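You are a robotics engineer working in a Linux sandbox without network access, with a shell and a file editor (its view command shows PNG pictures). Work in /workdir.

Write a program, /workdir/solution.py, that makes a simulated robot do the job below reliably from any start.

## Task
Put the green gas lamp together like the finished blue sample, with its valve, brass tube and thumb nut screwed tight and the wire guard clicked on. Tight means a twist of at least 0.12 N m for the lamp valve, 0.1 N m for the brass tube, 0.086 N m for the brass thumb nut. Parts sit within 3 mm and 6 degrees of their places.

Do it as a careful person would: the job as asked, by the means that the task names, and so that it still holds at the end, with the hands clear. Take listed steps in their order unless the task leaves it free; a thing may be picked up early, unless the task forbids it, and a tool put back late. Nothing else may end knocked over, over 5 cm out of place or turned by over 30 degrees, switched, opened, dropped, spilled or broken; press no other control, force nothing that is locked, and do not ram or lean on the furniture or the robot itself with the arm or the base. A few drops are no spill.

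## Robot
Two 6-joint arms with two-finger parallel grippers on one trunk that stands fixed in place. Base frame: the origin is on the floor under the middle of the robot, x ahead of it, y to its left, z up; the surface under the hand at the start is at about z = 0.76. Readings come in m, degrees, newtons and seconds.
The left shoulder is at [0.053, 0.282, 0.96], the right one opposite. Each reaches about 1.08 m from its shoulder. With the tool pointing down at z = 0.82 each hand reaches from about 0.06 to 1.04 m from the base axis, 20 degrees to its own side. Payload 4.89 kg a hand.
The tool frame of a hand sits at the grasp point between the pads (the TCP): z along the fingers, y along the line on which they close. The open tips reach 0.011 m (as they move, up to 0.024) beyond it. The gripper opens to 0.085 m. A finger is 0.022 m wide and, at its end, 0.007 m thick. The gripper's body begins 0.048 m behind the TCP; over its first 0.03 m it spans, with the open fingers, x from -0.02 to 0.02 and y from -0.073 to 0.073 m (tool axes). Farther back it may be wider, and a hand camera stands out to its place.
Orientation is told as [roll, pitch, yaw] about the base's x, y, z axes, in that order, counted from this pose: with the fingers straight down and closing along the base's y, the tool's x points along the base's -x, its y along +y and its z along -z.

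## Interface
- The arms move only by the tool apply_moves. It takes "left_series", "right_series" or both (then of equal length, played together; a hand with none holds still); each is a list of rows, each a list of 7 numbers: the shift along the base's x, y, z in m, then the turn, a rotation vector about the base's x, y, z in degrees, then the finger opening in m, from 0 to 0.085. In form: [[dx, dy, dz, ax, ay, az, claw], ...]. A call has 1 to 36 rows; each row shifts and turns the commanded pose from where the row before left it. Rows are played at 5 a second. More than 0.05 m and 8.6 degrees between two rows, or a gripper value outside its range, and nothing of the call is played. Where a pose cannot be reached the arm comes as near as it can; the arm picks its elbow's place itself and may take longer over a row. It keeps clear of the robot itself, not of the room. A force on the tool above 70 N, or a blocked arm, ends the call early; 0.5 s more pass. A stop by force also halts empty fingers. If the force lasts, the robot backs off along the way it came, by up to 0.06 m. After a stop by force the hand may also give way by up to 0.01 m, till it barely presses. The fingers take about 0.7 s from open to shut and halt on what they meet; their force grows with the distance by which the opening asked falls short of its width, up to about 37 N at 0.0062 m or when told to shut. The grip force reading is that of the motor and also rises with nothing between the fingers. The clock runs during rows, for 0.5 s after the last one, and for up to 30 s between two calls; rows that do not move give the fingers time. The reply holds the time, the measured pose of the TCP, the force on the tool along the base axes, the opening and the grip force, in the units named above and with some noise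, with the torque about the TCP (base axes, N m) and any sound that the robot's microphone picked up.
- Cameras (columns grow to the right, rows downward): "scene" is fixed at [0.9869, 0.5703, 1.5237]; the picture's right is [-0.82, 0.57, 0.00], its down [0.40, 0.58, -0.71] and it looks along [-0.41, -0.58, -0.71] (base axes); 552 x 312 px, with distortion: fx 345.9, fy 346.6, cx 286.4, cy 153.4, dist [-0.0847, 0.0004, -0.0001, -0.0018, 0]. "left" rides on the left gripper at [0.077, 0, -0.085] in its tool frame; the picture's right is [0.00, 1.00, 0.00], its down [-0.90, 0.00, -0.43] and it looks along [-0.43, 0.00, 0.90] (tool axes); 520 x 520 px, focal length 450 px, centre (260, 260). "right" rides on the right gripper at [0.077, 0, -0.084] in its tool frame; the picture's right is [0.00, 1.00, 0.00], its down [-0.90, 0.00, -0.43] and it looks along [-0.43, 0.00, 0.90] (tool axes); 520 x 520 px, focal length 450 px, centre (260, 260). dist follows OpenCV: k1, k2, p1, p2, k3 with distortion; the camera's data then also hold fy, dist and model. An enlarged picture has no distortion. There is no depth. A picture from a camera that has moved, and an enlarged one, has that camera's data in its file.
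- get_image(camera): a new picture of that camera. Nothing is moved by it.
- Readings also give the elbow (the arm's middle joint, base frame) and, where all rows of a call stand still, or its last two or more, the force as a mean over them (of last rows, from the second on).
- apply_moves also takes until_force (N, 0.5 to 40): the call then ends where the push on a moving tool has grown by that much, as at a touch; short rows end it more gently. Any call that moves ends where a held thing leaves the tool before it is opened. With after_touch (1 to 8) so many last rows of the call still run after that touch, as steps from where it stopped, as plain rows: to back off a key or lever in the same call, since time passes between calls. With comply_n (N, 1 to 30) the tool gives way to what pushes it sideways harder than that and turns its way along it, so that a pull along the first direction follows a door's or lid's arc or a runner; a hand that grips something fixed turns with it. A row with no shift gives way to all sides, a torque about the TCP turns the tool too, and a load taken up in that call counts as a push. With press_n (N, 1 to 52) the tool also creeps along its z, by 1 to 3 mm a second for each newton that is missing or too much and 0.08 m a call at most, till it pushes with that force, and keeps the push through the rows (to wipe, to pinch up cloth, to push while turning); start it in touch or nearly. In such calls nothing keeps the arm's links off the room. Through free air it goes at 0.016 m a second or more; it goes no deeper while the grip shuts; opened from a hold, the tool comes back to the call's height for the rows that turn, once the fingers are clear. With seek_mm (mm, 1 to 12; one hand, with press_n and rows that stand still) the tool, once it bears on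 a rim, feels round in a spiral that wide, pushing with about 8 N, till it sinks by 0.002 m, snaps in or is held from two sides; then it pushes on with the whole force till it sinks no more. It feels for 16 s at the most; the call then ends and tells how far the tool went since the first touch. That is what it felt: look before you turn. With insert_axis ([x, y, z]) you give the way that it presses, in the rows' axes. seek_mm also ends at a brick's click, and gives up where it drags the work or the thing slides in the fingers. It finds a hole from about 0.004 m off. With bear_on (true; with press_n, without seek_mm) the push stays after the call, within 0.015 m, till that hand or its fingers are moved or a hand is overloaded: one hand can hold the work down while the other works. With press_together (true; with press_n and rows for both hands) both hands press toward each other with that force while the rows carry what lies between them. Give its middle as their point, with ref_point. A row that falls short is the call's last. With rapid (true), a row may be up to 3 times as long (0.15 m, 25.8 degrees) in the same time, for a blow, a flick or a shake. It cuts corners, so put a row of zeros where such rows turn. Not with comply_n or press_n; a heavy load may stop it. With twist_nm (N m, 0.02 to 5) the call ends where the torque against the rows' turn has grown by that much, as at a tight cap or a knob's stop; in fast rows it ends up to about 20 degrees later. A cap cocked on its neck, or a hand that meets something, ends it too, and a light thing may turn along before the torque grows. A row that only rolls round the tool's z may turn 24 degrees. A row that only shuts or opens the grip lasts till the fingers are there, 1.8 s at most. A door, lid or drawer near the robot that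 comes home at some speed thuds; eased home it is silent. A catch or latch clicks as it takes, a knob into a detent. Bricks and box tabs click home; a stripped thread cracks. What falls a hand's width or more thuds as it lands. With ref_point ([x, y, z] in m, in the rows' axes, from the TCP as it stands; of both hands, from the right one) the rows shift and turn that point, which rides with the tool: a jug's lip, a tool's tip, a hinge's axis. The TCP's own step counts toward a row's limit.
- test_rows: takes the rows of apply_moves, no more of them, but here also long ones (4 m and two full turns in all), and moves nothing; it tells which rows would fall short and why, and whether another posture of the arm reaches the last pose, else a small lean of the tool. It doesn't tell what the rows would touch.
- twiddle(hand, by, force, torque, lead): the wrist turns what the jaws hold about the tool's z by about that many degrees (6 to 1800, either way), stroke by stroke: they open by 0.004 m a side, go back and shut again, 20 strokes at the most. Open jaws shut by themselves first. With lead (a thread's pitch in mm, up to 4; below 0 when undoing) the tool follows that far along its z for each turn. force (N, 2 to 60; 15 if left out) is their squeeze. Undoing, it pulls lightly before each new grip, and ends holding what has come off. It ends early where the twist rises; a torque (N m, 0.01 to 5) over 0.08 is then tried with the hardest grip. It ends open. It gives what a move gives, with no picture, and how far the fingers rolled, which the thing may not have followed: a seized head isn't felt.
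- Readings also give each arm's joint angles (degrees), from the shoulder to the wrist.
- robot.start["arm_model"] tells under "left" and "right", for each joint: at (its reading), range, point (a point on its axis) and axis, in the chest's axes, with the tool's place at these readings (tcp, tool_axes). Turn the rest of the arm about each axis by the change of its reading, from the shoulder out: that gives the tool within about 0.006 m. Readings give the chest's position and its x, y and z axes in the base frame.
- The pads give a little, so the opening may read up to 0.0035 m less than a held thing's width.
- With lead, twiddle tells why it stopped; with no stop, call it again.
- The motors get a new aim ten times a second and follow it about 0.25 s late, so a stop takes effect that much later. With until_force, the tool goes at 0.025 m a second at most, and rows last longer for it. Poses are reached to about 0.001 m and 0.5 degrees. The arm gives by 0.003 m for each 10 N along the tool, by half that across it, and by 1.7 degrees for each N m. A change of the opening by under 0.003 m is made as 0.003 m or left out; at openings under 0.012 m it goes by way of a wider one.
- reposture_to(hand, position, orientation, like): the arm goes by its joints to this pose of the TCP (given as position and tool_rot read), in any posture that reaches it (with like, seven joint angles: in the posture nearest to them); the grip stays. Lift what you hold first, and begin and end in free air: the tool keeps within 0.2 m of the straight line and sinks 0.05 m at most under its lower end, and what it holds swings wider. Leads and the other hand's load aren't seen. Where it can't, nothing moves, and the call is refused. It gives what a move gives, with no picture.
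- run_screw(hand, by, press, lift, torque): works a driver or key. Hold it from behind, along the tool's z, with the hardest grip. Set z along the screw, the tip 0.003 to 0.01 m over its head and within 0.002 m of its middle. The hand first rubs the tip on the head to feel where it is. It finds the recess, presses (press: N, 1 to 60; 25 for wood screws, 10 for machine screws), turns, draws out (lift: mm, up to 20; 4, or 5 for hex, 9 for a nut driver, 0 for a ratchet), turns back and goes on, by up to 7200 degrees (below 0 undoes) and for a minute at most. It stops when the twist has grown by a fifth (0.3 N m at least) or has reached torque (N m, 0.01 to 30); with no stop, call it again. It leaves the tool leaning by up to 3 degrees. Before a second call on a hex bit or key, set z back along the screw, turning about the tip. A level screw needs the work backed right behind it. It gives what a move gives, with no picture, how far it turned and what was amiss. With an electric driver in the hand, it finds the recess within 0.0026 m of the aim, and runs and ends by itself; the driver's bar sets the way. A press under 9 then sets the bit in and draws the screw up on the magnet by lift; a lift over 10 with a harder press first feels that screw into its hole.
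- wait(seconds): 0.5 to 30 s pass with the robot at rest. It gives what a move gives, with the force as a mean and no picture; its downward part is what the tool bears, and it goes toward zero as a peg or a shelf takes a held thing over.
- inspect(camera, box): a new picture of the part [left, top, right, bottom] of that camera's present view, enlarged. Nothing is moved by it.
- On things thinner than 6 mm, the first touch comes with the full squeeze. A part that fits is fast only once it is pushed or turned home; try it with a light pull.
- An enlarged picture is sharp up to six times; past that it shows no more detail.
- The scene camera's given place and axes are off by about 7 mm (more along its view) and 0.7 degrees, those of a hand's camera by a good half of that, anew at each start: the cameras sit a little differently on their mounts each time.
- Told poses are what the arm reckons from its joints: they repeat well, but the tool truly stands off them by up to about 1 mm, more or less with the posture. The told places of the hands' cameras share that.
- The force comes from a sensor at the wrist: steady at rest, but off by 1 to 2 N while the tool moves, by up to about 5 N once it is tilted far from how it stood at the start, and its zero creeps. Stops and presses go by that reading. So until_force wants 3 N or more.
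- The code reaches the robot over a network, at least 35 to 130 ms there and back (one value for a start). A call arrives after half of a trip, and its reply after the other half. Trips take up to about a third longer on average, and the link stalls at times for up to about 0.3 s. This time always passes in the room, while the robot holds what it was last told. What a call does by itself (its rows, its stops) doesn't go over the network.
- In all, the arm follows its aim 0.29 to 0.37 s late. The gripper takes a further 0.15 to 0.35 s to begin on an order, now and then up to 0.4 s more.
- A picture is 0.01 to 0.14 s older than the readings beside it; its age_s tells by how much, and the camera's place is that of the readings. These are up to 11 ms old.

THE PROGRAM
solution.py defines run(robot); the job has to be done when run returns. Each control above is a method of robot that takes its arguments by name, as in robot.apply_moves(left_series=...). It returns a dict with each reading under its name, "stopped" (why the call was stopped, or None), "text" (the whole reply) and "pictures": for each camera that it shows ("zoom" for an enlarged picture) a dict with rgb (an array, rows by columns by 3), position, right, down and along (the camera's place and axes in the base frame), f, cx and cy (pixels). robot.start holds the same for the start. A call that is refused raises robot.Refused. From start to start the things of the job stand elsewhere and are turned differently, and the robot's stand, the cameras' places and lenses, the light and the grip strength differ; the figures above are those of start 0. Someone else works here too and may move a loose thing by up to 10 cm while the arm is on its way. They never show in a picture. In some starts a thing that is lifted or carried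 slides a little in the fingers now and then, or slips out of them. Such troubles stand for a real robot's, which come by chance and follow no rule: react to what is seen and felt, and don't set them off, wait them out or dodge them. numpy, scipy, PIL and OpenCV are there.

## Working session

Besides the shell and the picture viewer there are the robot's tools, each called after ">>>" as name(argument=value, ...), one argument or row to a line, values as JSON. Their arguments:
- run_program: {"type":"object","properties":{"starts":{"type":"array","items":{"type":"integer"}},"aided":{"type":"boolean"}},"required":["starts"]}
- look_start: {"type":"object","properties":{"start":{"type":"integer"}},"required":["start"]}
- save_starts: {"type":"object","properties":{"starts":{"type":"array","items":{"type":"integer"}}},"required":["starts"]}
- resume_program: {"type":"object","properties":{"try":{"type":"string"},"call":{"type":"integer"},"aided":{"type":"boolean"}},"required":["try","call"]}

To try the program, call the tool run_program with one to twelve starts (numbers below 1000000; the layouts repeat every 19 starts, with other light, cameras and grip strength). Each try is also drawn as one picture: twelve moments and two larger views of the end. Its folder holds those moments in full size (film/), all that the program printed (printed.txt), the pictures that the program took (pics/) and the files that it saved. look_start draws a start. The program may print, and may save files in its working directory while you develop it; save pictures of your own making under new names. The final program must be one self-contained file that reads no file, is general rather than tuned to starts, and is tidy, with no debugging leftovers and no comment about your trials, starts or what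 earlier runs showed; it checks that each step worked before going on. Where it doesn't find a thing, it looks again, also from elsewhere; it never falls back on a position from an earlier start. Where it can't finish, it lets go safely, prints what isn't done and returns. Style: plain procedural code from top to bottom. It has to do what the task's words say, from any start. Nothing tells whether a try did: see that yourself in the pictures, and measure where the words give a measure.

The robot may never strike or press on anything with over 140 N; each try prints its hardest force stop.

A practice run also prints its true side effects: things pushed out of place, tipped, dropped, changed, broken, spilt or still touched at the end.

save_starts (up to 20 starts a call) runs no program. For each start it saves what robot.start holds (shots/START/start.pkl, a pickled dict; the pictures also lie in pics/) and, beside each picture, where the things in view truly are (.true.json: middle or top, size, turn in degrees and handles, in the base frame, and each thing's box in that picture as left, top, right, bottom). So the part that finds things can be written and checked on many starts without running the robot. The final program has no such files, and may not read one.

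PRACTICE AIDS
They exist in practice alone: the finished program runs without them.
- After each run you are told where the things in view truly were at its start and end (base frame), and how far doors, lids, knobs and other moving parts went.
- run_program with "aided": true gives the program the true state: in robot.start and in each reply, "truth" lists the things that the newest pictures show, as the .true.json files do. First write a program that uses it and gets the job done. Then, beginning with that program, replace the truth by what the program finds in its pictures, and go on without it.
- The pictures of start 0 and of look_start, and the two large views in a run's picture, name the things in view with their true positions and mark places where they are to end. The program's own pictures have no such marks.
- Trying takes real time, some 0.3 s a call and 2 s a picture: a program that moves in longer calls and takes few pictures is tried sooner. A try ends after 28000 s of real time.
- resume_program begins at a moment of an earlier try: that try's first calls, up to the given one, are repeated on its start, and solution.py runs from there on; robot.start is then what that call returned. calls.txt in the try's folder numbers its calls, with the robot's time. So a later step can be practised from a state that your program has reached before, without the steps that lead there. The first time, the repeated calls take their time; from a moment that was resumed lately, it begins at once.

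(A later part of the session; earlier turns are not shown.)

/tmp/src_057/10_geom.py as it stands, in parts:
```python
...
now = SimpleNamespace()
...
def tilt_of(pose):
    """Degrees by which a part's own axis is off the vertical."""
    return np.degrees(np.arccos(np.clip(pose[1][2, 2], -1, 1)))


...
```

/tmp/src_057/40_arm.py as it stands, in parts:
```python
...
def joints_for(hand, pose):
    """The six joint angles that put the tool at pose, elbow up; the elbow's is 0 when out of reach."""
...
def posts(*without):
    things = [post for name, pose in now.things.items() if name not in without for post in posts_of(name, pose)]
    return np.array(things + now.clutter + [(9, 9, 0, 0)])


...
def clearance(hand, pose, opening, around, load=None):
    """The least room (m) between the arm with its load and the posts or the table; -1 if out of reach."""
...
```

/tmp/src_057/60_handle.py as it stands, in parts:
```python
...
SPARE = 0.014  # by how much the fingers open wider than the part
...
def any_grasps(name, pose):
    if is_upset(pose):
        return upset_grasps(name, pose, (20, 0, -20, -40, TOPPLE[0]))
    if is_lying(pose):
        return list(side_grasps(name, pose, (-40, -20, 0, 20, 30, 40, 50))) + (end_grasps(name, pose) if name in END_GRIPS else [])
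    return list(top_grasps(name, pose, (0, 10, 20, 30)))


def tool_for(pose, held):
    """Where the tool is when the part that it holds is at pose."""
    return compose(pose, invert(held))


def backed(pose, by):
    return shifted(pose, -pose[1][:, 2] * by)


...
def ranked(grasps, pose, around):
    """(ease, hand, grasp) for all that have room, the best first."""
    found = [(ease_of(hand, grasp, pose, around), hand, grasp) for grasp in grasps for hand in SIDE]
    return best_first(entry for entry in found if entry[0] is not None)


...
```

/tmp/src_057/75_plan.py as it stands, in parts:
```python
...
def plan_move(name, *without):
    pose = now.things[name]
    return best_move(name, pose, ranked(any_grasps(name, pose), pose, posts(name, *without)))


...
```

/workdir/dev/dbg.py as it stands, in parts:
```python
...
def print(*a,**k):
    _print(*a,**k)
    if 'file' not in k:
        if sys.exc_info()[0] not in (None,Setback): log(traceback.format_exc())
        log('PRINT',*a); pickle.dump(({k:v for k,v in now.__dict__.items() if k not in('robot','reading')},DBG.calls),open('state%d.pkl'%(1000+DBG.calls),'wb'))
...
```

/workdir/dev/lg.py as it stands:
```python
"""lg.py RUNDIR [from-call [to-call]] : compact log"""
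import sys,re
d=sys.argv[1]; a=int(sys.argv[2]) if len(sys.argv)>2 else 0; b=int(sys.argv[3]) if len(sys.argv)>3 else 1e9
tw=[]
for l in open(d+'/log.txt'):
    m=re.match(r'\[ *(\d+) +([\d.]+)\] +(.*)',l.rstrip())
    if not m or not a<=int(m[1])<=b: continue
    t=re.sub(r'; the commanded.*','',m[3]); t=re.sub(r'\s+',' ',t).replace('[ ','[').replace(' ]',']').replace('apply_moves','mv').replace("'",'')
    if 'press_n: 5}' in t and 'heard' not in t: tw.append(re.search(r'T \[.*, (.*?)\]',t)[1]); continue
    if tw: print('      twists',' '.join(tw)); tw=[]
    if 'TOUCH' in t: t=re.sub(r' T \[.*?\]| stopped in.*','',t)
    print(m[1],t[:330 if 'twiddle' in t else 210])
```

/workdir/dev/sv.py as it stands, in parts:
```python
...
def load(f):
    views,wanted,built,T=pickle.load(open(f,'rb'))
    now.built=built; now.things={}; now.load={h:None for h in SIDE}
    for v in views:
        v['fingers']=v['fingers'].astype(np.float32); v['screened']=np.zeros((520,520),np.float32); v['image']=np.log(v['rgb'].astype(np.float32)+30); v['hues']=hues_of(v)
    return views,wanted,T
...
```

>>> run_program(
  starts=[101,102,103,104,105,106,107,108,109,110,111,112],
  aided=true,
)

```text
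start 101: the program ran to its end; ended at 1484 s after 564 calls; force stops 0; side effects: none; picture: runs/057_start101/film.png
truly, at the start (base frame, m): green gas cartridge middle [0.868, -0.042, 0.811], turned -18.0 degrees; glass holder middle [0.689, 0.109, 0.767], turned 41.0 degrees; clay burner middle [0.806, -0.248, 0.77], turned 43.0 degrees; gas mantle middle [0.679, -0.04, 0.776], turned 135.0 degrees; lamp glass middle [0.676, 0.235, 0.799], turned 170.0 degrees; green lamp hood middle [0.913, 0.132, 0.771], turned -174.0 degrees; lamp valve middle [0.773, -0.187, 0.774], turned -63.0 degrees; brass tube middle [0.872, -0.187, 0.768], turned -48.0 degrees; wire guard middle [0.781, 0.267, 0.786], turned 138.0 degrees; brass thumb nut middle [0.7, -0.138, 0.766], turned 179.0 degrees; finished blue gas lamp middle [0.91, -0.34, 0.887], turned -90.0 degrees; dial middle [0.97, 0.27, 0.808], turned to 0.0 degrees (shut 0.0, open 355.0); kitchen timer middle [0.97, 0.27, 0.777], turned -110.0 degrees; pepper mill middle [1.07, -0.3, 0.85], turned 90.0 degrees
truly, at the end (base frame, m): green gas cartridge middle [0.75, 0.001, 0.811], turned -23.0 degrees; glass holder middle [0.744, -0.013, 0.898], turned 28.0 degrees; clay burner middle [0.744, -0.013, 0.93], turned 61.0 degrees; gas mantle middle [0.744, -0.014, 0.946], turned 123.0 degrees; lamp glass middle [0.744, -0.013, 0.932], turned -143.0 degrees; green lamp hood middle [0.744, -0.012, 0.991], turned -101.0 degrees; lamp valve middle [0.74, -0.018, 0.878], turned -41.0 degrees; brass tube middle [0.744, -0.013, 0.911], turned 34.0 degrees; wire guard middle [0.744, -0.013, 0.95], turned 112.0 degrees; brass thumb nut middle [0.744, -0.013, 1.008], turned 119.0 degrees
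truly, parts that move: dial turns from 0 (shut) to 355 (open) degrees: 0 at the start, 0 to 0 on the way, 0 at the end
Setback: the cartridge isn't between the fingers.
Setback: the tube has slipped out of the fingers.
Setback: the nut doesn't show in its place on the lamp.
The lamp is put together.

start 102: the program ran to its end; ended at 1241 s after 406 calls; force stops 0; side effects: none; picture: runs/057_start102/film.png
truly, at the start (base frame, m): green gas cartridge middle [0.835, -0.058, 0.811], turned -108.0 degrees; glass holder middle [0.676, 0.138, 0.767], turned -83.0 degrees; clay burner middle [0.752, -0.278, 0.77], turned 150.0 degrees; gas mantle middle [0.627, -0.355, 0.776], turned -125.0 degrees; lamp glass middle [0.665, 0.274, 0.799], turned 54.0 degrees; green lamp hood middle [0.831, 0.124, 0.771], turned 89.0 degrees; lamp valve middle [0.654, 0.03, 0.774], turned 64.0 degrees; brass tube middle [0.668, -0.079, 0.768], turned -5.0 degrees; wire guard middle [0.778, 0.273, 0.786], turned -118.0 degrees; brass thumb nut middle [0.647, -0.13, 0.766], turned -69.0 degrees; finished blue gas lamp middle [0.86, -0.29, 0.887], turned -90.0 degrees; dial middle [0.92, 0.32, 0.808], turned to 0.0 degrees (shut 0.0, open 355.0)
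truly, at the end (base frame, m): green gas cartridge middle [0.775, -0.006, 0.811], turned -100.0 degrees; glass holder middle [0.76, -0.004, 0.898], turned -38.0 degrees; clay burner middle [0.752, -0.278, 0.77], turned 150.0 degrees; gas mantle middle [0.627, -0.355, 0.776], turned -125.0 degrees; lamp glass middle [0.665, 0.274, 0.799], turned 54.0 degrees; green lamp hood middle [0.831, 0.124, 0.771], turned 89.0 degrees; brass tube middle [0.668, -0.079, 0.768], turned -5.0 degrees; wire guard middle [0.778, 0.273, 0.786], turned -118.0 degrees; brass thumb nut middle [0.647, -0.13, 0.766], turned -69.0 degrees
truly, parts that move: dial turns from 0 (shut) to 355 (open) degrees: 0 at the start, 0 to 0 on the way, 0 at the end
Setback: the cartridge isn't between the fingers.
Setback: the tube doesn't come to stand where a hand can take it.
Setback: the tube doesn't come to stand where a hand can take it.
Setback: the tube doesn't come to stand where a hand can take it.
Setback: the tube doesn't come to stand where a hand can take it.
Setback: the tube doesn't come to stand where a hand can take it.
Setback: the tube doesn't come to stand where a hand can take it.
Giving up: too many setbacks.
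Not done: tube, burner, mantle, glass, guard, hood, nut.

start 103: the program ran to its end; ended at 1235 s after 484 calls; force stops 0; side effects: none; picture: runs/057_start103/film.png
truly, at the start (base frame, m): green gas cartridge middle [0.81, -0.06, 0.811], turned 46.0 degrees; glass holder middle [0.698, 0.185, 0.767], turned 85.0 degrees; clay burner middle [0.65, -0.137, 0.77], turned -29.0 degrees; gas mantle middle [0.81, -0.22, 0.776], turned 69.0 degrees; lamp glass middle [0.819, 0.098, 0.799], turned 156.0 degrees; green lamp hood middle [0.957, 0.124, 0.771], turned 165.0 degrees; lamp valve middle [0.749, -0.238, 0.774], turned -47.0 degrees; brass tube middle [0.758, -0.329, 0.768], turned -78.0 degrees; wire guard middle [0.787, 0.219, 0.786], turned 88.0 degrees; brass thumb nut middle [0.712, -0.363, 0.766], turned 28.0 degrees; finished blue gas lamp middle [0.91, -0.34, 0.887], turned -90.0 degrees
truly, at the end (base frame, m): green gas cartridge middle [0.741, -0.009, 0.811], turned 45.0 degrees; glass holder middle [0.752, -0.019, 0.898], turned 123.0 degrees; clay burner middle [0.751, -0.019, 0.93], turned -11.0 degrees; gas mantle middle [0.751, -0.019, 0.946], turned 88.0 degrees; lamp glass middle [0.752, -0.019, 0.932], turned -115.0 degrees; green lamp hood middle [0.752, -0.019, 0.991], turned -109.0 degrees; lamp valve middle [0.747, -0.024, 0.878], turned -36.0 degrees; brass tube middle [0.751, -0.019, 0.911], turned -85.0 degrees; wire guard middle [0.752, -0.019, 0.95], turned -122.0 degrees; brass thumb nut middle [0.752, -0.019, 1.008], turned -2.0 degrees
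truly, parts that move: dial turns from 0 (shut) to 355 (open) degrees: 0 at the start, 0 to 0 on the way, 0 at the end
The lamp is put together.

start 104: the program ran to its end; ended at 1529 s after 570 calls; force stops 0; side effects: none; picture: runs/057_start104/film.png
truly, at the start (base frame, m): green gas cartridge middle [0.868, 0.035, 0.811], turned 175.0 degrees; glass holder middle [0.782, 0.327, 0.767], turned -62.0 degrees; clay burner middle [0.864, -0.116, 0.77], turned 103.0 degrees; gas mantle middle [0.644, -0.178, 0.776], turned -162.0 degrees; lamp glass middle [0.68, 0.278, 0.799], turned 16.0 degrees; green lamp hood middle [0.847, 0.212, 0.771], turned -73.0 degrees; lamp valve middle [0.715, -0.258, 0.774], turned 136.0 degrees; brass tube middle [0.739, -0.156, 0.768], turned -117.0 degrees; wire guard middle [0.701, -0.052, 0.786], turned -134.0 degrees; brass thumb nut middle [0.686, -0.331, 0.766], turned -178.0 degrees; finished blue gas lamp middle [0.86, -0.24, 0.887], turned -90.0 degrees
truly, at the end (base frame, m): green gas cartridge middle [0.756, -0.018, 0.811], turned 173.0 degrees; glass holder middle [0.758, -0.003, 0.898], turned -91.0 degrees; clay burner middle [0.758, -0.003, 0.93], turned 72.0 degrees; gas mantle middle [0.758, -0.002, 0.946], turned 143.0 degrees; lamp glass middle [0.758, -0.003, 0.932], turned 71.0 degrees; green lamp hood middle [0.758, -0.003, 0.991], turned -12.0 degrees; lamp valve middle [0.754, -0.008, 0.878], turned -37.0 degrees; brass tube middle [0.758, -0.003, 0.911], turned -98.0 degrees; wire guard middle [0.758, -0.003, 0.95], turned 100.0 degrees; brass thumb nut middle [0.758, -0.003, 1.008], turned 164.0 degrees
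truly, parts that move: dial turns from 0 (shut) to 355 (open) degrees: 0 at the start, 0 to 0 on the way, 0 at the end
Setback: the left camera's pictures of the holder don't agree.
Setback: the nut doesn't show in its place on the lamp.
The lamp is put together.

start 105: the program ran to its end; ended at 1383 s after 535 calls; force stops 0; side effects: none; picture: runs/057_start105/film.png
truly, at the start (base frame, m): green gas cartridge middle [0.785, -0.061, 0.811], turned 89.0 degrees; glass holder middle [0.611, 0.279, 0.767], turned 51.0 degrees; clay burner middle [0.694, -0.315, 0.77], turned -66.0 degrees; gas mantle middle [0.685, -0.197, 0.776], turned 121.0 degrees; lamp glass middle [0.827, 0.143, 0.799], turned -86.0 degrees; green lamp hood middle [0.799, 0.25, 0.771], turned 24.0 degrees; lamp valve middle [0.625, -0.065, 0.774], turned -142.0 degrees; brass tube middle [0.791, -0.177, 0.768], turned 89.0 degrees; wire guard middle [0.661, 0.109, 0.786], turned -104.0 degrees; brass thumb nut middle [0.719, -0.245, 0.766], turned 3.0 degrees; finished blue gas lamp middle [0.86, -0.29, 0.887], turned -90.0 degrees
truly, at the end (base frame, m): green gas cartridge middle [0.724, -0.03, 0.811], turned 89.0 degrees; glass holder middle [0.739, -0.031, 0.898], turned 75.0 degrees; clay burner middle [0.74, -0.031, 0.93], turned -49.0 degrees; gas mantle middle [0.74, -0.031, 0.946], turned 153.0 degrees; lamp glass middle [0.74, -0.031, 0.932], turned -22.0 degrees; green lamp hood middle [0.74, -0.031, 0.991], turned 80.0 degrees; lamp valve middle [0.737, -0.037, 0.878], turned -18.0 degrees; brass tube middle [0.739, -0.03, 0.911], turned -10.0 degrees; wire guard middle [0.739, -0.031, 0.95], turned 103.0 degrees; brass thumb nut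 middle [0.739, -0.031, 1.008], turned -115.0 degrees
truly, parts that move: dial turns from 0 (shut) to 355 (open) degrees: 0 at the start, 0 to 0 on the way, 0 at the end
Setback: the nipple doesn't show where it was.
The lamp is put together.

start 106: the program ran to its end; ended at 1401 s after 535 calls; force stops 0; side effects: none; picture: runs/057_start106/film.png
truly, at the start (base frame, m): green gas cartridge middle [0.728, 0.03, 0.811], turned -1.0 degrees; glass holder middle [0.893, -0.027, 0.767], turned -27.0 degrees; clay burner middle [0.694, -0.226, 0.77], turned -53.0 degrees; gas mantle middle [0.741, -0.225, 0.776], turned 84.0 degrees; lamp glass middle [0.701, 0.309, 0.799], turned -167.0 degrees; green lamp hood middle [0.877, 0.137, 0.771], turned 40.0 degrees; lamp valve middle [0.776, -0.308, 0.774], turned 46.0 degrees; brass tube middle [0.694, -0.109, 0.768], turned -164.0 degrees; wire guard middle [0.833, 0.307, 0.786], turned -91.0 degrees; brass thumb nut middle [0.789, -0.215, 0.766], turned -135.0 degrees; finished blue gas lamp middle [0.91, -0.24, 0.887], turned -90.0 degrees
truly, at the end (base frame, m): green gas cartridge middle [0.728, 0.03, 0.811], turned -3.0 degrees; glass holder middle [0.728, 0.015, 0.898], turned -46.0 degrees; clay burner middle [0.728, 0.014, 0.93], turned -47.0 degrees; gas mantle middle [0.727, 0.015, 0.946], turned 103.0 degrees; lamp glass middle [0.728, 0.015, 0.932], turned -141.0 degrees; green lamp hood middle [0.727, 0.015, 0.991], turned 110.0 degrees; lamp valve middle [0.723, 0.01, 0.878], turned -42.0 degrees; brass tube middle [0.727, 0.015, 0.911], turned 11.0 degrees; wire guard middle [0.728, 0.015, 0.95], turned -84.0 degrees; brass thumb nut middle [0.728,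 0.015, 1.008], turned -162.0 degrees
truly, parts that move: dial turns from 0 (shut) to 355 (open) degrees: 0 at the start, 0 to 0 on the way, 0 at the end
Setback: the right camera's pictures of the burner don't agree.
Setback: the guard has slipped out of the fingers.
The lamp is put together.

start 107: the program ran to its end; ended at 1226 s after 312 calls; force stops 0; side effects: none; picture: runs/057_start107/film.png
truly, at the start (base frame, m): green gas cartridge middle [0.715, -0.04, 0.811], turned 84.0 degrees; glass holder middle [0.662, 0.252, 0.767], turned 45.0 degrees; clay burner middle [0.654, -0.377, 0.77], turned 53.0 degrees; gas mantle middle [0.829, -0.048, 0.776], turned -119.0 degrees; lamp glass middle [0.84, 0.123, 0.799], turned 19.0 degrees; green lamp hood middle [0.672, 0.136, 0.771], turned -77.0 degrees; lamp valve middle [0.721, -0.299, 0.774], turned 145.0 degrees; brass tube middle [0.656, -0.191, 0.768], turned 126.0 degrees; wire guard middle [0.804, 0.263, 0.786], turned 60.0 degrees; brass thumb nut middle [0.721, -0.191, 0.766], turned -53.0 degrees; finished blue gas lamp middle [0.86, -0.29, 0.887], turned -90.0 degrees; pepper mill middle [1.02, -0.25, 0.85], turned 90.0 degrees
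truly, at the end (base frame, m): green gas cartridge middle [0.715, -0.04, 0.811], turned 84.0 degrees; glass holder middle [0.662, 0.252, 0.767], turned 45.0 degrees; clay burner middle [0.631, -0.339, 0.77], turned 13.0 degrees; gas mantle middle [0.9, 0.205, 0.776], turned 31.0 degrees; lamp glass middle [0.84, 0.123, 0.799], turned 19.0 degrees; green lamp hood middle [0.672, 0.136, 0.771], turned -77.0 degrees; lamp valve middle [0.66, -0.416, 0.782], turned 57.0 degrees; brass tube middle [0.656, -0.191, 0.768], turned 126.0 degrees; wire guard middle [0.804, 0.263, 0.786], turned 60.0 degrees
truly, parts that move: dial turns from 0 (shut) to 355 (open) degrees: 0 at the start, 0 to 0 on the way, 0 at the end
Setback: the valve has slipped out of the fingers.
Setback: the valve isn't found.
Setback: the valve isn't found.
Setback: the valve isn't found.
Setback: the valve isn't found.
Setback: the valve isn't found.
Giving up: too many setbacks.
Not done: valve, holder, tube, burner, mantle, glass, guard, hood, nut.

start 108: the program ran to its end; ended at 1533 s after 441 calls; force stops 0; side effects: none; picture: runs/057_start108/film.png
truly, at the start (base frame, m): green gas cartridge middle [0.795, -0.004, 0.811], turned -82.0 degrees; glass holder middle [0.615, 0.111, 0.767], turned -109.0 degrees; clay burner middle [0.743, -0.152, 0.77], turned -50.0 degrees; gas mantle middle [0.679, -0.104, 0.776], turned 153.0 degrees; lamp glass middle [0.866, 0.142, 0.799], turned -79.0 degrees; green lamp hood middle [0.757, 0.168, 0.771], turned -86.0 degrees; lamp valve middle [0.674, -0.385, 0.774], turned -60.0 degrees; brass tube middle [0.652, 0.008, 0.768], turned -164.0 degrees; wire guard middle [0.658, 0.289, 0.786], turned -107.0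 degrees; brass thumb nut middle [0.645, -0.158, 0.766], turned -163.0 degrees; dial middle [0.92, 0.32, 0.808], turned to 0.0 degrees (shut 0.0, open 355.0); finished blue gas lamp middle [0.86, -0.29, 0.887], turned -90.0 degrees; kitchen timer middle [0.92, 0.32, 0.777], turned -110.0 degrees
truly, at the end (base frame, m): green gas cartridge middle [0.776, 0.003, 0.811], turned -82.0 degrees; glass holder middle [0.761, 0.0, 0.898], turned -75.0 degrees; clay burner middle [0.76, 0.0, 0.93], turned -108.0 degrees; gas mantle middle [0.76, 0.0, 0.946], turned 88.0 degrees; lamp glass middle [0.943, 0.172, 0.799], turned -75.0 degrees; green lamp hood middle [0.757, 0.168, 0.771], turned -86.0 degrees; brass tube middle [0.761, 0.001, 0.911], turned 74.0 degrees; wire guard middle [0.658, 0.289, 0.786], turned -107.0 degrees; brass thumb nut middle [0.645, -0.158, 0.766], turned -163.0 degrees
truly, parts that move: dial turns from 0 (shut) to 355 (open) degrees: 0 at the start, 0 to 0 on the way, 0 at the end
Setback: the glass doesn't show where it was.
Setback: the glass isn't found.
Setback: the glass isn't found.
Setback: the glass isn't found.
Setback: the glass isn't found.
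Setback: the glass isn't found.
Giving up: too many setbacks.
Not done: glass, guard, hood, nut.

start 109: the program ran to its end; ended at 1279 s after 499 calls; force stops 0; side effects: none; picture: runs/057_start109/film.png
truly, at the start (base frame, m): green gas cartridge middle [0.667, 0.036, 0.811], turned 18.0 degrees; glass holder middle [0.905, 0.045, 0.767], turned 87.0 degrees; clay burner middle [0.682, -0.123, 0.77], turned -13.0 degrees; gas mantle middle [0.818, 0.042, 0.776], turned -116.0 degrees; lamp glass middle [0.675, 0.196, 0.799], turned -106.0 degrees; green lamp hood middle [0.838, 0.157, 0.771], turned -88.0 degrees; lamp valve middle [0.831, -0.06, 0.774], turned -37.0 degrees; brass tube middle [0.69, -0.216, 0.768], turned 76.0 degrees; wire guard middle [0.692, 0.31, 0.786], turned -166.0 degrees; brass thumb nut middle [0.659, -0.283, 0.766], turned 9.0 degrees; finished blue gas lamp middle [0.86, -0.24, 0.887], turned -90.0 degrees
truly, at the end (base frame, m): green gas cartridge middle [0.667, 0.035, 0.811], turned 16.0 degrees; glass holder middle [0.671, 0.021, 0.898], turned 59.0 degrees; clay burner middle [0.671, 0.02, 0.93], turned -4.0 degrees; gas mantle middle [0.671, 0.02, 0.946], turned -122.0 degrees; lamp glass middle [0.672, 0.021, 0.932], turned -113.0 degrees; green lamp hood middle [0.671, 0.021, 0.991], turned -89.0 degrees; lamp valve middle [0.67, 0.014, 0.878], turned -7.0 degrees; brass tube middle [0.671, 0.021, 0.911], turned -5.0 degrees; wire guard middle [0.671, 0.021, 0.95], turned 38.0 degrees; brass thumb nut middle [0.671, 0.021, 1.008], turned -82.0 degrees
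truly, parts that move: dial turns from 0 (shut) to 355 (open) degrees: 0 at the start, 0 to 0 on the way, 0 at the end
The lamp is put together.

start 110: the program ran to its end; ended at 1429 s after 535 calls; force stops 0; side effects: none; picture: runs/057_start110/film.png
truly, at the start (base frame, m): green gas cartridge middle [0.82, -0.07, 0.811], turned -62.0 degrees; glass holder middle [0.912, 0.109, 0.767], turned 103.0 degrees; clay burner middle [0.725, -0.214, 0.77], turned -160.0 degrees; gas mantle middle [0.663, -0.125, 0.776], turned 59.0 degrees; lamp glass middle [0.664, 0.089, 0.799], turned -147.0 degrees; green lamp hood middle [0.867, 0.214, 0.771], turned 106.0 degrees; lamp valve middle [0.76, 0.107, 0.774], turned -103.0 degrees; brass tube middle [0.684, -0.034, 0.768], turned -106.0 degrees; wire guard middle [0.728, 0.193, 0.786], turned 177.0 degrees; brass thumb nut middle [0.702, -0.279, 0.766], turned -137.0 degrees; dial middle [0.92, 0.32, 0.808], turned to 0.0 degrees (shut 0.0, open 355.0); kitchen timer middle [0.92, 0.32, 0.777], turned -110.0 degrees
truly, at the end (base frame, m): green gas cartridge middle [0.764, -0.013, 0.811], turned -65.0 degrees; glass holder middle [0.751, -0.019, 0.898], turned 156.0 degrees; clay burner middle [0.751, -0.019, 0.93], turned -138.0 degrees; gas mantle middle [0.751, -0.019, 0.946], turned 62.0 degrees; lamp glass middle [0.751, -0.019, 0.932], turned -73.0 degrees; green lamp hood middle [0.751, -0.02, 0.991], turned 171.0 degrees; lamp valve middle [0.757, -0.021, 0.878], turned 72.0 degrees; brass tube middle [0.751, -0.019, 0.911], turned 10.0 degrees; wire guard middle [0.751, -0.019, 0.95], turned 133.0 degrees; brass thumb nut middle [0.751, -0.019, 1.008], turned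 -167.0 degrees
truly, parts that move: dial turns from 0 (shut) to 355 (open) degrees: 0 at the start, 0 to 0 on the way, 0 at the end
Setback: the tube has slipped out of the fingers.
Setback: the cartridge has slipped out of the fingers.
The lamp is put together.

start 111: the program ran to its end; ended at 1475 s after 564 calls; force stops 0; side effects: none; picture: runs/057_start111/film.png
truly, at the start (base frame, m): green gas cartridge middle [0.833, 0.004, 0.811], turned -97.0 degrees; glass holder middle [0.696, -0.073, 0.767], turned 90.0 degrees; clay burner middle [0.785, -0.258, 0.77], turned 140.0 degrees; gas mantle middle [0.73, -0.158, 0.776], turned -114.0 degrees; lamp glass middle [0.694, 0.096, 0.799], turned -115.0 degrees; green lamp hood middle [0.863, 0.205, 0.771], turned -116.0 degrees; lamp valve middle [0.784, -0.127, 0.774], turned 164.0 degrees; brass tube middle [0.742, -0.323, 0.768], turned 17.0 degrees; wire guard middle [0.742, 0.222, 0.786], turned -106.0 degrees; brass thumb nut middle [0.685, -0.195, 0.766], turned 174.0 degrees; finished blue gas lamp middle [0.91, -0.34, 0.887], turned -90.0 degrees
truly, at the end (base frame, m): green gas cartridge middle [0.775, -0.002, 0.811], turned -100.0 degrees; glass holder middle [0.76, 0.001, 0.898], turned 39.0 degrees; clay burner middle [0.76, 0.001, 0.93], turned 100.0 degrees; gas mantle middle [0.76, 0.001, 0.946], turned -180.0 degrees; lamp glass middle [0.76, 0.0, 0.932], turned 140.0 degrees; green lamp hood middle [0.76, 0.0, 0.991], turned 126.0 degrees; lamp valve middle [0.754, -0.002, 0.878], turned -68.0 degrees; brass tube middle [0.76, 0.001, 0.911], turned -47.0 degrees; wire guard middle [0.76, 0.001, 0.95], turned 120.0 degrees; brass thumb nut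 middle [0.76, 0.001, 1.008], turned 140.0 degrees
truly, parts that move: dial turns from 0 (shut) to 355 (open) degrees: 0 at the start, 0 to 0 on the way, 0 at the end
Setback: the valve hasn't stayed where it was put.
Setback: the hood isn't between the fingers.
The lamp is put together.

start 112: the program ran to its end; ended at 1417 s after 519 calls; force stops 0; side effects: none; picture: runs/057_start112/film.png
truly, at the start (base frame, m): green gas cartridge middle [0.873, -0.02, 0.811], turned -63.0 degrees; glass holder middle [0.654, 0.145, 0.767], turned -3.0 degrees; clay burner middle [0.647, 0.001, 0.77], turned -77.0 degrees; gas mantle middle [0.633, 0.05, 0.776], turned 165.0 degrees; lamp glass middle [0.711, -0.024, 0.799], turned -20.0 degrees; green lamp hood middle [0.776, 0.154, 0.771], turned 179.0 degrees; lamp valve middle [0.723, -0.139, 0.774], turned 33.0 degrees; brass tube middle [0.648, -0.119, 0.768], turned 97.0 degrees; wire guard middle [0.74, 0.297, 0.786], turned -67.0 degrees; brass thumb nut middle [0.669, -0.278, 0.766], turned -99.0 degrees; finished blue gas lamp middle [0.86, -0.24, 0.887], turned -90.0 degrees
truly, at the end (base frame, m): green gas cartridge middle [0.774, 0.007, 0.811], turned -64.0 degrees; glass holder middle [0.761, 0.0, 0.898], turned 37.0 degrees; clay burner middle [0.761, 0.0, 0.93], turned 8.0 degrees; gas mantle middle [0.761, 0.001, 0.946], turned 85.0 degrees; lamp glass middle [0.761, 0.0, 0.932], turned 70.0 degrees; green lamp hood middle [0.761, 0.001, 0.991], turned -97.0 degrees; lamp valve middle [0.758, -0.005, 0.878], turned -29.0 degrees; brass tube middle [0.761, 0.0, 0.911], turned -88.0 degrees; wire guard middle [0.761, 0.0, 0.95], turned -124.0 degrees;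 brass thumb nut middle [0.761, 0.0, 1.008], turned -99.0 degrees
truly, parts that move: dial turns from 0 (shut) to 355 (open) degrees: 0 at the start, 0 to 0 on the way, 0 at the end; table spoon drawer slides from 0 (shut) to 160 (open) mm: 0 at the start, 0 to 0 on the way, 0 at the end
Setback: the valve hasn't stayed where it was put.
Setback: the nut has slipped out of the fingers.
The lamp is put together.
```

```bash
cd /workdir; cp -r src /tmp/src_057; python3 dev/lg.py runs/057_start102 | grep -A14 "mount (tube" | cut -c1-240; echo; python3 dev/lg.py runs/057_start107 | grep -B6 -A8 "slipped" | cut -c1-330
```

```text
219 STEP 17 mount (tube,) real 1068
219 put_on tube
219 pick right tube [0.651 -0.078 0.769] tilt 90 head -3 lean 20
224 o042 measure tube [0.6504 -0.0769 0.7691] d [-0.4 0.3 0.5] [0. 0. -2.] m 0.88 0.87 0.87 0.86 0.52 0.51 0.50 0.51 cpu 1.2 true [0.668, -0.079, 0.768] tilt 90
224 pick -> False w 30.7
224 pick right tube [0.65 -0.077 0.769] tilt 90 head -5 lean 20
226 o043 measure tube [0.6504 -0.0767 0.7692] d [-0.1 0.2 0.6] [0. 0. -0.] m 0.86 0.86 0.86 0.85 0.52 0.51 0.52 0.51 cpu 1.3 true [0.668, -0.079, 0.768] tilt 90
226 pick -> False w 30.7
226 pick right tube [0.65 -0.077 0.769] tilt 91 head -5 lean 21
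228 o044 measure tube [0.6503 -0.0769 0.7691] d [-0.1 -0.1 0.5] [-0. -0. 0.] m 0.86 0.87 0.87 0.86 0.54 0.54 0.54 0.50 cpu 1.2 true [0.668, -0.079, 0.768] tilt 90
228 pick -> False w 30.7
228 pick right tube [0.65 -0.077 0.769] tilt 90 head -5 lean 20
230 o045 measure tube [0.6501 -0.0769 0.7691] d [-0.2 -0. 0.5] [0. 0. 0.] m 0.86 0.85 0.87 0.88 0.51 0.51 0.50 0.50 cpu 1.3 true [0.668, -0.079, 0.768] tilt 90
230 pick -> False w 30.7
230 pick right tube [0.65 -0.077 0.769] tilt 90 head -5 lean 20

138 pick right valve [0.735 -0.44 0.76] tilt 0 head 60 lean 0
142 o033 measure valve [0.7344 -0.4394 0.7601] d [-0.6 0.6 0.1] [0. -0. -1.] m 0.75 0.67 0.62 0.57 cpu 0.8 true [0.738, -0.434, 0.781] tilt 0
144 feel False left [-0.08 -0.34 0.3]
145 o034 shows_at neck True [0.7344 -0.4394 0.7602] d [0.1 -0.2 0.2] [0. 0. -0.] m 0.83 0.82 0.58 0.65 cpu 0.2
147 pick -> True w 31.7
148 mv r {} [0.7064, -0.3848, 0.8797] yaw 45.2 F [-0.3, -0.2, 0.1] T [0.06, -0.05, -0.01] w 0.0 stopped in row 6 (right hand): the held thing left the tool
148 PRINT Setback: the valve has slipped out of the fingers.
148 empty_hands
160 table [0.59 1.155 -0.655 0.395] sample [845 -289] | cartridge [729 -41] | hood [671 137] err 2 | mantle [899 204] err 1 | holder [660 252] err 2 | nut [721 -191] err 1 | tube [657 -192] L err 1 | guard [803 262
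169 table [0.59 1.155 -0.785 0.395] sample [845 -289] | cartridge [732 -38] | hood [671 137] err 2 | mantle [899 204] err 1 | holder [662 253] err 1 | nut [721 -190] err 1 | tube [656 -192] L err 1 | guard [804 262
178 table [0.59 1.155 -0.785 0.395] sample [845 -289] | cartridge [731 -40] | hood [671 137] err 2 | holder [660 248] err 5 | mantle [900 206] err 1 | nut [721 -190] err 1 | tube [656 -192] L err 1 | guard [804 262
181 o035 measure neck [0.7256 -0.0425 0.8608] d [-5.1 -2.2 0.3] [-0. -0. 0.] m 0.31 0.31 0.19 cpu 0.3
181 is_on_lamp -> False
181 put_on valve
181 PRINT Setback: the valve isnt found.
```

```bash
cd /workdir && cat src/55_find.py; cat dev/sv.py
```

```text
# ---------------------------------------------------------------- finding things on the table

def hues_of(view):
    """The picture in the terms of the paints: zero is the wood, the commonest warm colour."""
    logs = np.log(cv2.GaussianBlur(view["rgb"], (0, 0), 0.7).astype(np.float32) + 8)
    hues = np.dstack([logs[..., 0] - logs[..., 1], logs[..., 2] - logs[..., 1], logs.mean(2)])
    warmth = hues[..., 0] - hues[..., 1]
    return hues - np.median(hues[np.abs(warmth - np.percentile(warmth, 85)) < 0.25], 0)


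def stressed(hues):
    """Lightness counts less than colour, and not at all on wood, where the shadows lie."""
    weight = 0.45 * np.clip(np.hypot(hues[..., 0], hues[..., 1]) * 5 - 0.6, 0, 1)
    return np.stack([hues[..., 0], hues[..., 1], hues[..., 2] * weight], -1).astype(np.float32)


def seen_in(view, image, points):
    """The image's values at points of the room; NaN where they are out of sight."""
    pixels = project(view, points)
    return np.where(in_picture(pixels) & (sample(view["fingers"], pixels) < 0.5), sample(image, pixels), np.nan)


def cells(step):
    """Points of the table's plane, as far as the arms can come."""
    return np.stack(np.meshgrid(np.arange(0.3, 1.16, step), np.arange(-0.8, 0.8, step), [TABLE], indexing="ij"), -1)[:, :, 0]


def find_table(views):
    """The table's near, far, right and left edge, from where the wood shows."""
    grid = cells(0.005)
    wood = np.zeros(grid.shape[:2], np.uint8)
    for view in views:
        wood |= seen_in(view, np.linalg.norm(view["hues"][..., :2], axis=2), grid) < 0.22
    wood = cv2.morphologyEx(cv2.medianBlur(wood, 5), cv2.MORPH_OPEN, np.ones((9, 9), np.uint8))
    count, labels = cv2.connectedComponents(wood)
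    if count < 2:
        raise Setback("no table shows")
    top = grid[labels == np.bincount(labels[labels > 0]).argmax()]
    return top[:, 0].min(), top[:, 0].max(), top[:, 1].min(), top[:, 1].max()


def shape_of(name):
    return stacked(now.built) if name == "cartridge" else SHAPES[name]


def skin_of(shape):
    """Points all over a shape, and their paints."""
    points, paints = [], []
    for body in shape:
        for a, b in zip(body["profile"], body["profile"][1:]):
            for r, s in np.linspace(a, b, int(np.linalg.norm(b - a) / 0.0008) + 2):
                around = np.linspace(0, 2 * np.pi, int(r * 8000) + 4)
                points.append(np.stack([r * np.cos(around), r * np.sin(around), s + 0 * around], 1) @ body["axes"].T + body["origin"])
                paints.append(np.tile(RIM if body["paint"] == CLEAR and a[1] == b[1] > 0 else body["paint"], (len(around), 1)))
    return np.vstack(points), stressed(np.vstack(paints))


def likeness(view, skin, pose, reach):
    """Paints the part into the view, up to reach pixels off. Gives the best likeness (0 to 1), the
    share of the part that is in sight, and the shift."""
    points = skin[0] @ pose[1].T + pose[0]
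    pixels = np.round(project(view, points)).astype(int)
    if not in_picture(pixels, reach + 9 - BORDER).all():
        return 0.0, 0.0, np.zeros(2)
    corner, size = pixels.min(0) - 7, np.ptp(pixels, axis=0) + 15
    order = np.argsort(points @ -view["axes"][:, 2])
    painted = np.zeros((size[1], size[0], 3), np.float32)
    painted[tuple((pixels - corner)[order, ::-1].T)] = skin[1][order]
    near = cv2.dilate(painted.any(2).astype(np.float32), np.ones((15, 15), np.uint8))
    painted = cv2.GaussianBlur(painted, (0, 0), 1.0)
    x, y = corner + BORDER - reach
    window = np.s_[y:y + size[1] + 2 * reach, x:x + size[0] + 2 * reach]
    free = view["free"][window]
    hues = view["padded"][window] * free[..., None]
    power = (painted ** 2).sum(2)
    both, own, theirs = (cv2.matchTemplate(a, b, cv2.TM_CCORR)
                         for a, b in ((hues, painted), (free, power), ((hues ** 2).sum(2), near)))
    scores = 2 * both / (own + theirs + 1e-3)
    best = np.unravel_index((scores * np.minimum(own / power.sum() + 0.4, 1)).argmax(), scores.shape)
    return scores[best], own[best] / power.sum(), np.array(best[::-1]) - reach


BORDER = 150
# Lying: the foot's height over the table (mm), the tilt, and the rolls (degrees).
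LYING = dict(valve=(16, 90, (78, -78)), tube=(8.5, 90, (0,)), guard=(33.2, 97.3, (0,)), burner=(11, 90, (0,)),
             mantle=(9.5, 87, (0,)), glass=(25, 90, (0,)), nut=(10.9, 90, (0,)))

# Upside down: the foot's height over the table (mm).
UPSET = dict(holder=15, hood=21, nut=13)


def rests(name):
    """The ways in which a part can rest on the table, with its middle over the origin."""
    yaws = dict(cartridge=range(0, 120, 8), sample=range(0, 120, 8), valve=range(0, 360, 20), guard=range(0, 90, 15))
    ways = [(0, turn(UP, yaw)) for yaw in yaws.get(name, [0])]
    if name in LYING:
        height, tilt, rolls = LYING[name]
        headings = range(0, 180 if name in ("glass", "nut") else 360, 10 if name == "guard" else 20)
        ways += [(height, turn(UP, yaw) @ turn(EY, tilt) @ turn(UP, roll)) for roll in rolls for yaw in headings]
    if name in UPSET:
        ways.append((UPSET[name], turn(EX, 180)))
    return [(UP * (TABLE + height * MM) - axes[:, 2] * [1, 1, 0] * MIDDLE[name], axes) for height, axes in ways]


def open_up(view, things):
    """Notes the pixels that show the table, or something on it other than these things."""
    top, taken = np.zeros((2, 520, 520), np.float32)
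    near, far, right, left = now.table
    blot(view, top, np.array([(x, y, TABLE) for x in (near + 0.006, far + 0.3) for y in (right + 0.006, left - 0.006)]))
    for name, pose in things.items():
        for points in hull_of(SHAPES[name], pose, 0.004):
            blot(view, taken, points)
    view["free"] = np.pad(top * (1 - taken) * (1 - view["fingers"]), BORDER)
    view["padded"] = np.pad(stressed(view["hues"]), ((BORDER, BORDER), (BORDER, BORDER), (0, 0)))


# Half the size of a thing's main patch of colour, and that patch's height over the table (mm).
PATCH = dict(sample=(50, 70), cartridge=(50, 70), valve=(17, 18), holder=(30, 8), tube=(11, 10), burner=(10, 10),
             mantle=(11, 17), glass=(30, 50), guard=(45, 28), hood=(35, 8), nut=(10, 8))


def hints(view, name):
    """(strength, place, view) wherever a patch of about the thing's colour and size shows within reach."""
    paint, hues = stressed(np.array(SHAPES[name][0]["paint"])), view["padded"]
    alike = np.clip(hues @ paint / (paint @ paint), 0, 1) * (hues @ unit(paint) > 0.8 * np.linalg.norm(hues, axis=2))
    spread = PATCH[name][0] * MM * view["f"] / (view["at"][2] - TABLE) * 0.6
    alike = cv2.resize((alike * view["free"]).astype(np.float32), None, fx=0.5, fy=0.5, interpolation=cv2.INTER_AREA)
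    blobs = cv2.GaussianBlur(alike, (0, 0), spread / 2) - cv2.GaussianBlur(alike, (0, 0), spread)
    for row, col in np.argwhere((blobs == cv2.dilate(blobs, np.ones((9, 9), np.uint8))) & (blobs > 0.02)):
        at = ray_to_plane(view, np.array([col, row]) * 2 + 0.5 - BORDER, UP * (TABLE + PATCH[name][1] * MM)) * [1, 1, 0]
        if reach_to(at) < 1.02:
            yield blobs[row, col], at, view


def rated(views, view, skin, name, pose):
    """(score, name, pose) after a fit to one view's edges; the score draws on all views."""
    match = 0.7
    if name in ORDER:
        pose, match = refine([view], name, pose, slack_of(name, pose), level_frame(pose), (4, 3, 2, 2))
    scores, shares = np.array([likeness(other, skin, pose, 12)[:2] for other in views]).T
    return 0.7 * scores @ shares ** 2 / ((shares ** 2).sum() + 0.1) + 0.3 * match - 0.03 * is_upset(pose), name, pose


def best_rest(view, skin, name, ways, at):
    """The way to rest, and the place near at, in which the thing looks most like the picture; None if it doesn't."""
    reach = 55 if name == "guard" else 8 + PATCH[name][0] // 2
    for _ in range(3):
        trials = [(*likeness(view, skin, shifted(way, at), reach), shifted(way, at)) for way in ways]
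        score, _, shift, pose = max(trials, key=lambda trial: trial[0] * min(trial[1] + 0.4, 1))
        if score < 0.35:
            return None
        middle = middle_of(name, pose)
        by = ray_to_plane(view, project(view, middle) + shift, middle) - middle
        at = at + by
        if np.abs(shift).max() < 6 + PATCH[name][0] // 4:
            break
    return shifted(pose, by)


def candidates(views, name):
    """(score, name, pose) for the places where the thing might be."""
    skin, tried, found = skin_of(shape_of(name)), [], []
    kinds = [[way for way in rests(name) if abs(tilt_of(way) - tilt) < 20] for tilt in (0, 90, 180)]
    places = [hint for view in views for hint in hints(view, name)]
    if name in now.things and name not in ORDER:
        middle = middle_of(name, now.things[name])
        places.append((1.0, middle * [1, 1, 0], min(views, key=lambda view: np.abs(project(view, middle) - 260).max())))
    for _, at, view in best_first(places):
        if len(tried) >= (12 if name in ORDER else 6) or any(gap(at, other) < PATCH[name][0] * MM / 2 + 0.004 for other in tried):
            continue
        tried.append(at)
        poses = [best_rest(view, skin, name, ways, at) for ways in kinds if ways]
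        found += [rated(views, view, skin, name, pose) for pose in poses if pose is not None]
    return found


def locate(views, wanted):
    """The poses of the wanted things that show. The big and plain ones go first and are then left out."""
    things = {}
    for group in (["sample"], ["cartridge"], ["hood", "valve"], ["holder", "tube", "nut", "mantle"], ["burner", "guard", "glass"],
                  ORDER):
        for view in views:
            open_up(view, things)
        found = [entry for name in group if name in wanted and name not in things for entry in candidates(views, name)]
        for score, name, pose in best_first(found):
            middle = middle_of(name, pose)
            taken = any(gap(middle, post) < post[2] + 0.003 for other in things for post in posts_of(other, things[other]))
            if score > (0.73 if name == "sample" else 0.62) and name not in things and not taken and inset(middle) > 0:
                things[name] = pose
        if "cartridge" in things:
            things.update({name: shifted(things["cartridge"], UP * SEAT[name]) for name in now.built})
    return things


def find_clutter(views, things):
    """Posts for whatever else stands on the table: columns that no view looks through."""
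    grid = cells(0.015)
    columns = grid.reshape(-1, 1, 3) + UP * np.arange(0.004, 0.25, 0.01)[:, None]
    odd = []
    for view in views:
        open_up(view, things)
        strange = (np.hypot(view["hues"][..., 0], view["hues"][..., 1]) > 0.25) | (view["hues"][..., 2] < -0.6)
        strange = cv2.morphologyEx(strange.astype(np.float32), cv2.MORPH_CLOSE, np.ones((9, 9), np.uint8))
        free = view["free"][BORDER:-BORDER, BORDER:-BORDER] > 0
        odd.append(seen_in(view, np.where(free, strange, np.nan).astype(np.float32), columns))
    filled = ~(np.array(odd) < 0.5).any(0) & (np.array(odd) > 0.5).any(0)
    levels = np.cumprod(filled, 1).sum(1).reshape(grid.shape[:2]).astype(np.uint8)
    levels = np.minimum(levels, np.maximum(cv2.medianBlur(levels, 3), 1))
    known = np.array([post for name, pose in things.items() for post in posts_of(name, pose)] + [(9, 9, 0, 0)])
    places, heights = grid[levels > 0], levels[levels > 0] * 0.01
    return [(*at[:2], 0.012, TABLE + height) for at, height, apart in zip(places, heights, distances(places, known))
            if apart > 0.02 and inset(at) > 0.02 and reach_to(at) < 1.05]
"""sv.py FILES... : replays survey pickles through locate()"""
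import sys,pickle,glob,time
for f in sorted(glob.glob('/workdir/src/*.py')): exec(open(f).read())
np.set_printoptions(precision=3,suppress=True,linewidth=200)
def load(f):
    views,wanted,built,T=pickle.load(open(f,'rb'))
    now.built=built; now.things={}; now.load={h:None for h in SIDE}
    for v in views:
        v['fingers']=v['fingers'].astype(np.float32); v['screened']=np.zeros((520,520),np.float32); v['image']=np.log(v['rgb'].astype(np.float32)+30); v['hues']=hues_of(v)
    return views,wanted,T
if __name__=='__main__':
  _rated=rated; LOG=[]
  def rated(*a): r=_rated(*a); LOG.append(r); return r
  show=[a[5:] for a in sys.argv if a.startswith('show=')]
  for f in [a for a in sys.argv[1:] if a.endswith('pkl')]:
    views,wanted,T=load(f); now.table=find_table(views); LOG.clear(); t0=time.time()
    things=locate(views,wanted); out=[]
    for name in wanted:
        if name in show:
            for e in LOG:
                if e[1]==name: print('   ',name,'%.2f'%e[0],middle_of(name,e[2]),'tilt %.0f head %.0f'%(tilt_of(e[2]),np.degrees(np.arctan2(e[2][1][1,2],e[2][1][0,2]))))
            print('   true',T.get(name))
        if name not in things: out.append(name+' MISSING'); continue
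        p=things[name]; sc=[e[0] for e in LOG if e[2] is p]; sc=sc[0] if sc else 0
        other=max([e[0] for e in LOG if e[1]==name and (gap(middle_of(name,e[2]),middle_of(name,p))>.02 or abs(tilt_of(e[2])-tilt_of(p))>20)]+[0])
        o='%s %.2f/%.2f'%(name[:4],sc,other)
        if name in T and name in ORDER:
            t=T[name]
            if gap(middle_of(name,p),t['centre'])>.014: o+=' OFF%d'%(gap(middle_of(name,p),t['centre'])*1000)
            if (20<t['tilt']<160)!=is_lying(p) or (t['tilt']>160)!=(tilt_of(p)>160): o+=' TILT'
            if 20<t['tilt']<160:
                e=(np.degrees(np.arctan2(p[1][1,2],p[1][0,2]))-t['yaw']+(90 if name=='valve' else 0)+180)%360-180
                if abs(e)>6: o+=' HEAD%d'%e
        out.append(o)
    print(f[5:],'%.0fs'%(time.time()-t0),' | '.join(out))
```

```bash
cd /workdir && cat > /tmp/t102.py <<'E'
import sys,pickle,glob
for f in sorted(glob.glob('/workdir/src/*.py')): exec(open(f).read())
np.set_printoptions(precision=4,suppress=True,linewidth=200)
st,c=pickle.load(open('/workdir/runs/057_start102/state17.pkl','rb')); now.__dict__.update(st)
name='tube'; pose=now.things[name]
plan=plan_move(name); hand,grasp,target=plan
at=tool_for(pose,grasp[1]); print(hand,at[0],180-tilt_of(at),joints_for(hand,at))
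print([round(clearance(hand,backed(at,b),grasp[0]+SPARE,posts(name))*1000,1) for b in np.arange(0,0.09,0.01)])
print(len(ranked(any_grasps(name,pose),pose,posts(name))), [ (round(e*1000,1),h,round(180-tilt_of(tool_for(pose,g[1])))) for e,h,g in ranked(any_grasps(name,pose),pose,posts(name))])
print(now.things['cartridge'][0],now.clutter[:5])
E
python3 /tmp/t102.py; ls runs/057_start107/*.jpg runs/057_start108/*.jpg | grep "/s" | tr '\n' ' ' | sed 's/runs.057_start//g' | cut -c1-900; ls runs/057_start107/survey*.pkl runs/057_start108/survey*.pkl | wc -l
```

```text
right [ 0.6725 -0.0788  0.7891] 20.136963179511156 [  15.8492   49.3785   69.2154   99.4604   83.6016 -162.1921]
[np.float64(7.7), np.float64(5.7), np.float64(5.5), np.float64(2.6), np.float64(-0.3), np.float64(-2.5), np.float64(0.0), np.float64(6.4), np.float64(8.8)]
16 [(np.float64(11.6), 'right', 0), (np.float64(11.3), 'left', 0), (np.float64(8.2), 'right', 20), (np.float64(8.2), 'left', 20), (np.float64(6.8), 'left', 0), (np.float64(6.4), 'right', 0), (np.float64(5.3), 'left', 40), (np.float64(5.3), 'right', 40), (np.float64(4.0), 'left', 20), (np.float64(3.3), 'right', 20), (np.float64(3.2), 'right', 20), (np.float64(2.2), 'left', 20), (np.float64(0.9), 'left', 40), (np.float64(0.2), 'right', 40), (np.float64(-2.7), 'right', 20), (np.float64(-2.9), 'left', 20)]
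[ 0.7597 -0.0035  0.76  ] [(np.float64(0.8850000000000005), np.float64(0.31000000000000094), 0.012, np.float64(0.85)), (np.float64(0.8850000000000005), np.float64(0.32500000000000084), 0.012, np.float64(0.86)), (np.float64(0.9000000000000006), np.float64(0.29500000000000104), 0.012, np.float64(0.84)), (np.float64(0.9000000000000006), np.float64(0.31000000000000094), 0.012, np.float64(0.85)), (np.float64(0.9000000000000006), np.float64(0.32500000000000084), 0.012, np.float64(0.86))]
107/s10_0.jpg 107/s10_1.jpg 107/s10_2.jpg 107/s10_3.jpg 107/s10_4.jpg 107/s10_5.jpg 107/s10_6.jpg 107/s10_7.jpg 107/s11_0.jpg 107/s11_1.jpg 107/s11_10.jpg 107/s11_11.jpg 107/s11_2.jpg 107/s11_3.jpg 107/s11_4.jpg 107/s11_5.jpg 107/s11_6.jpg 107/s11_7.jpg 107/s11_8.jpg 107/s11_9.jpg 107/s12_0.jpg 107/s12_1.jpg 107/s12_2.jpg 107/s12_3.jpg 107/s13_0.jpg 107/s13_1.jpg 107/s13_2.jpg 107/s13_3.jpg 107/s13_4.jpg 107/s13_5.jpg 107/s13_6.jpg 107/s13_7.jpg 107/s14_0.jpg 107/s14_1.jpg 107/s14_10.jpg 107/s14_11.jpg 107/s14_2.jpg 107/s14_3.jpg 107/s14_4.jpg 107/s14_5.jpg 107/s14_6.jpg 107/s14_7.jpg 107/s14_8.jpg 107/s14_9.jpg 107/s15_0.jpg 107/s15_1.jpg 107/s15_2.jpg 107/s15_3.jpg 107/s16_0.jpg 107/s16_1.jpg 107/s16_2.jpg 107/s16_3.jpg 107/s16_4.jpg 107/s16_5.jpg 107/s16_6.jpg 107/s16_7.jpg 107/s17_0.jpg 107/s17_1.jpg 107/s17_10.jpg 107/s17_11.jpg 107/s17_2.jpg 107/s17_3.jpg 107/s17_4.jpg 107/s17_5.jp
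34
```

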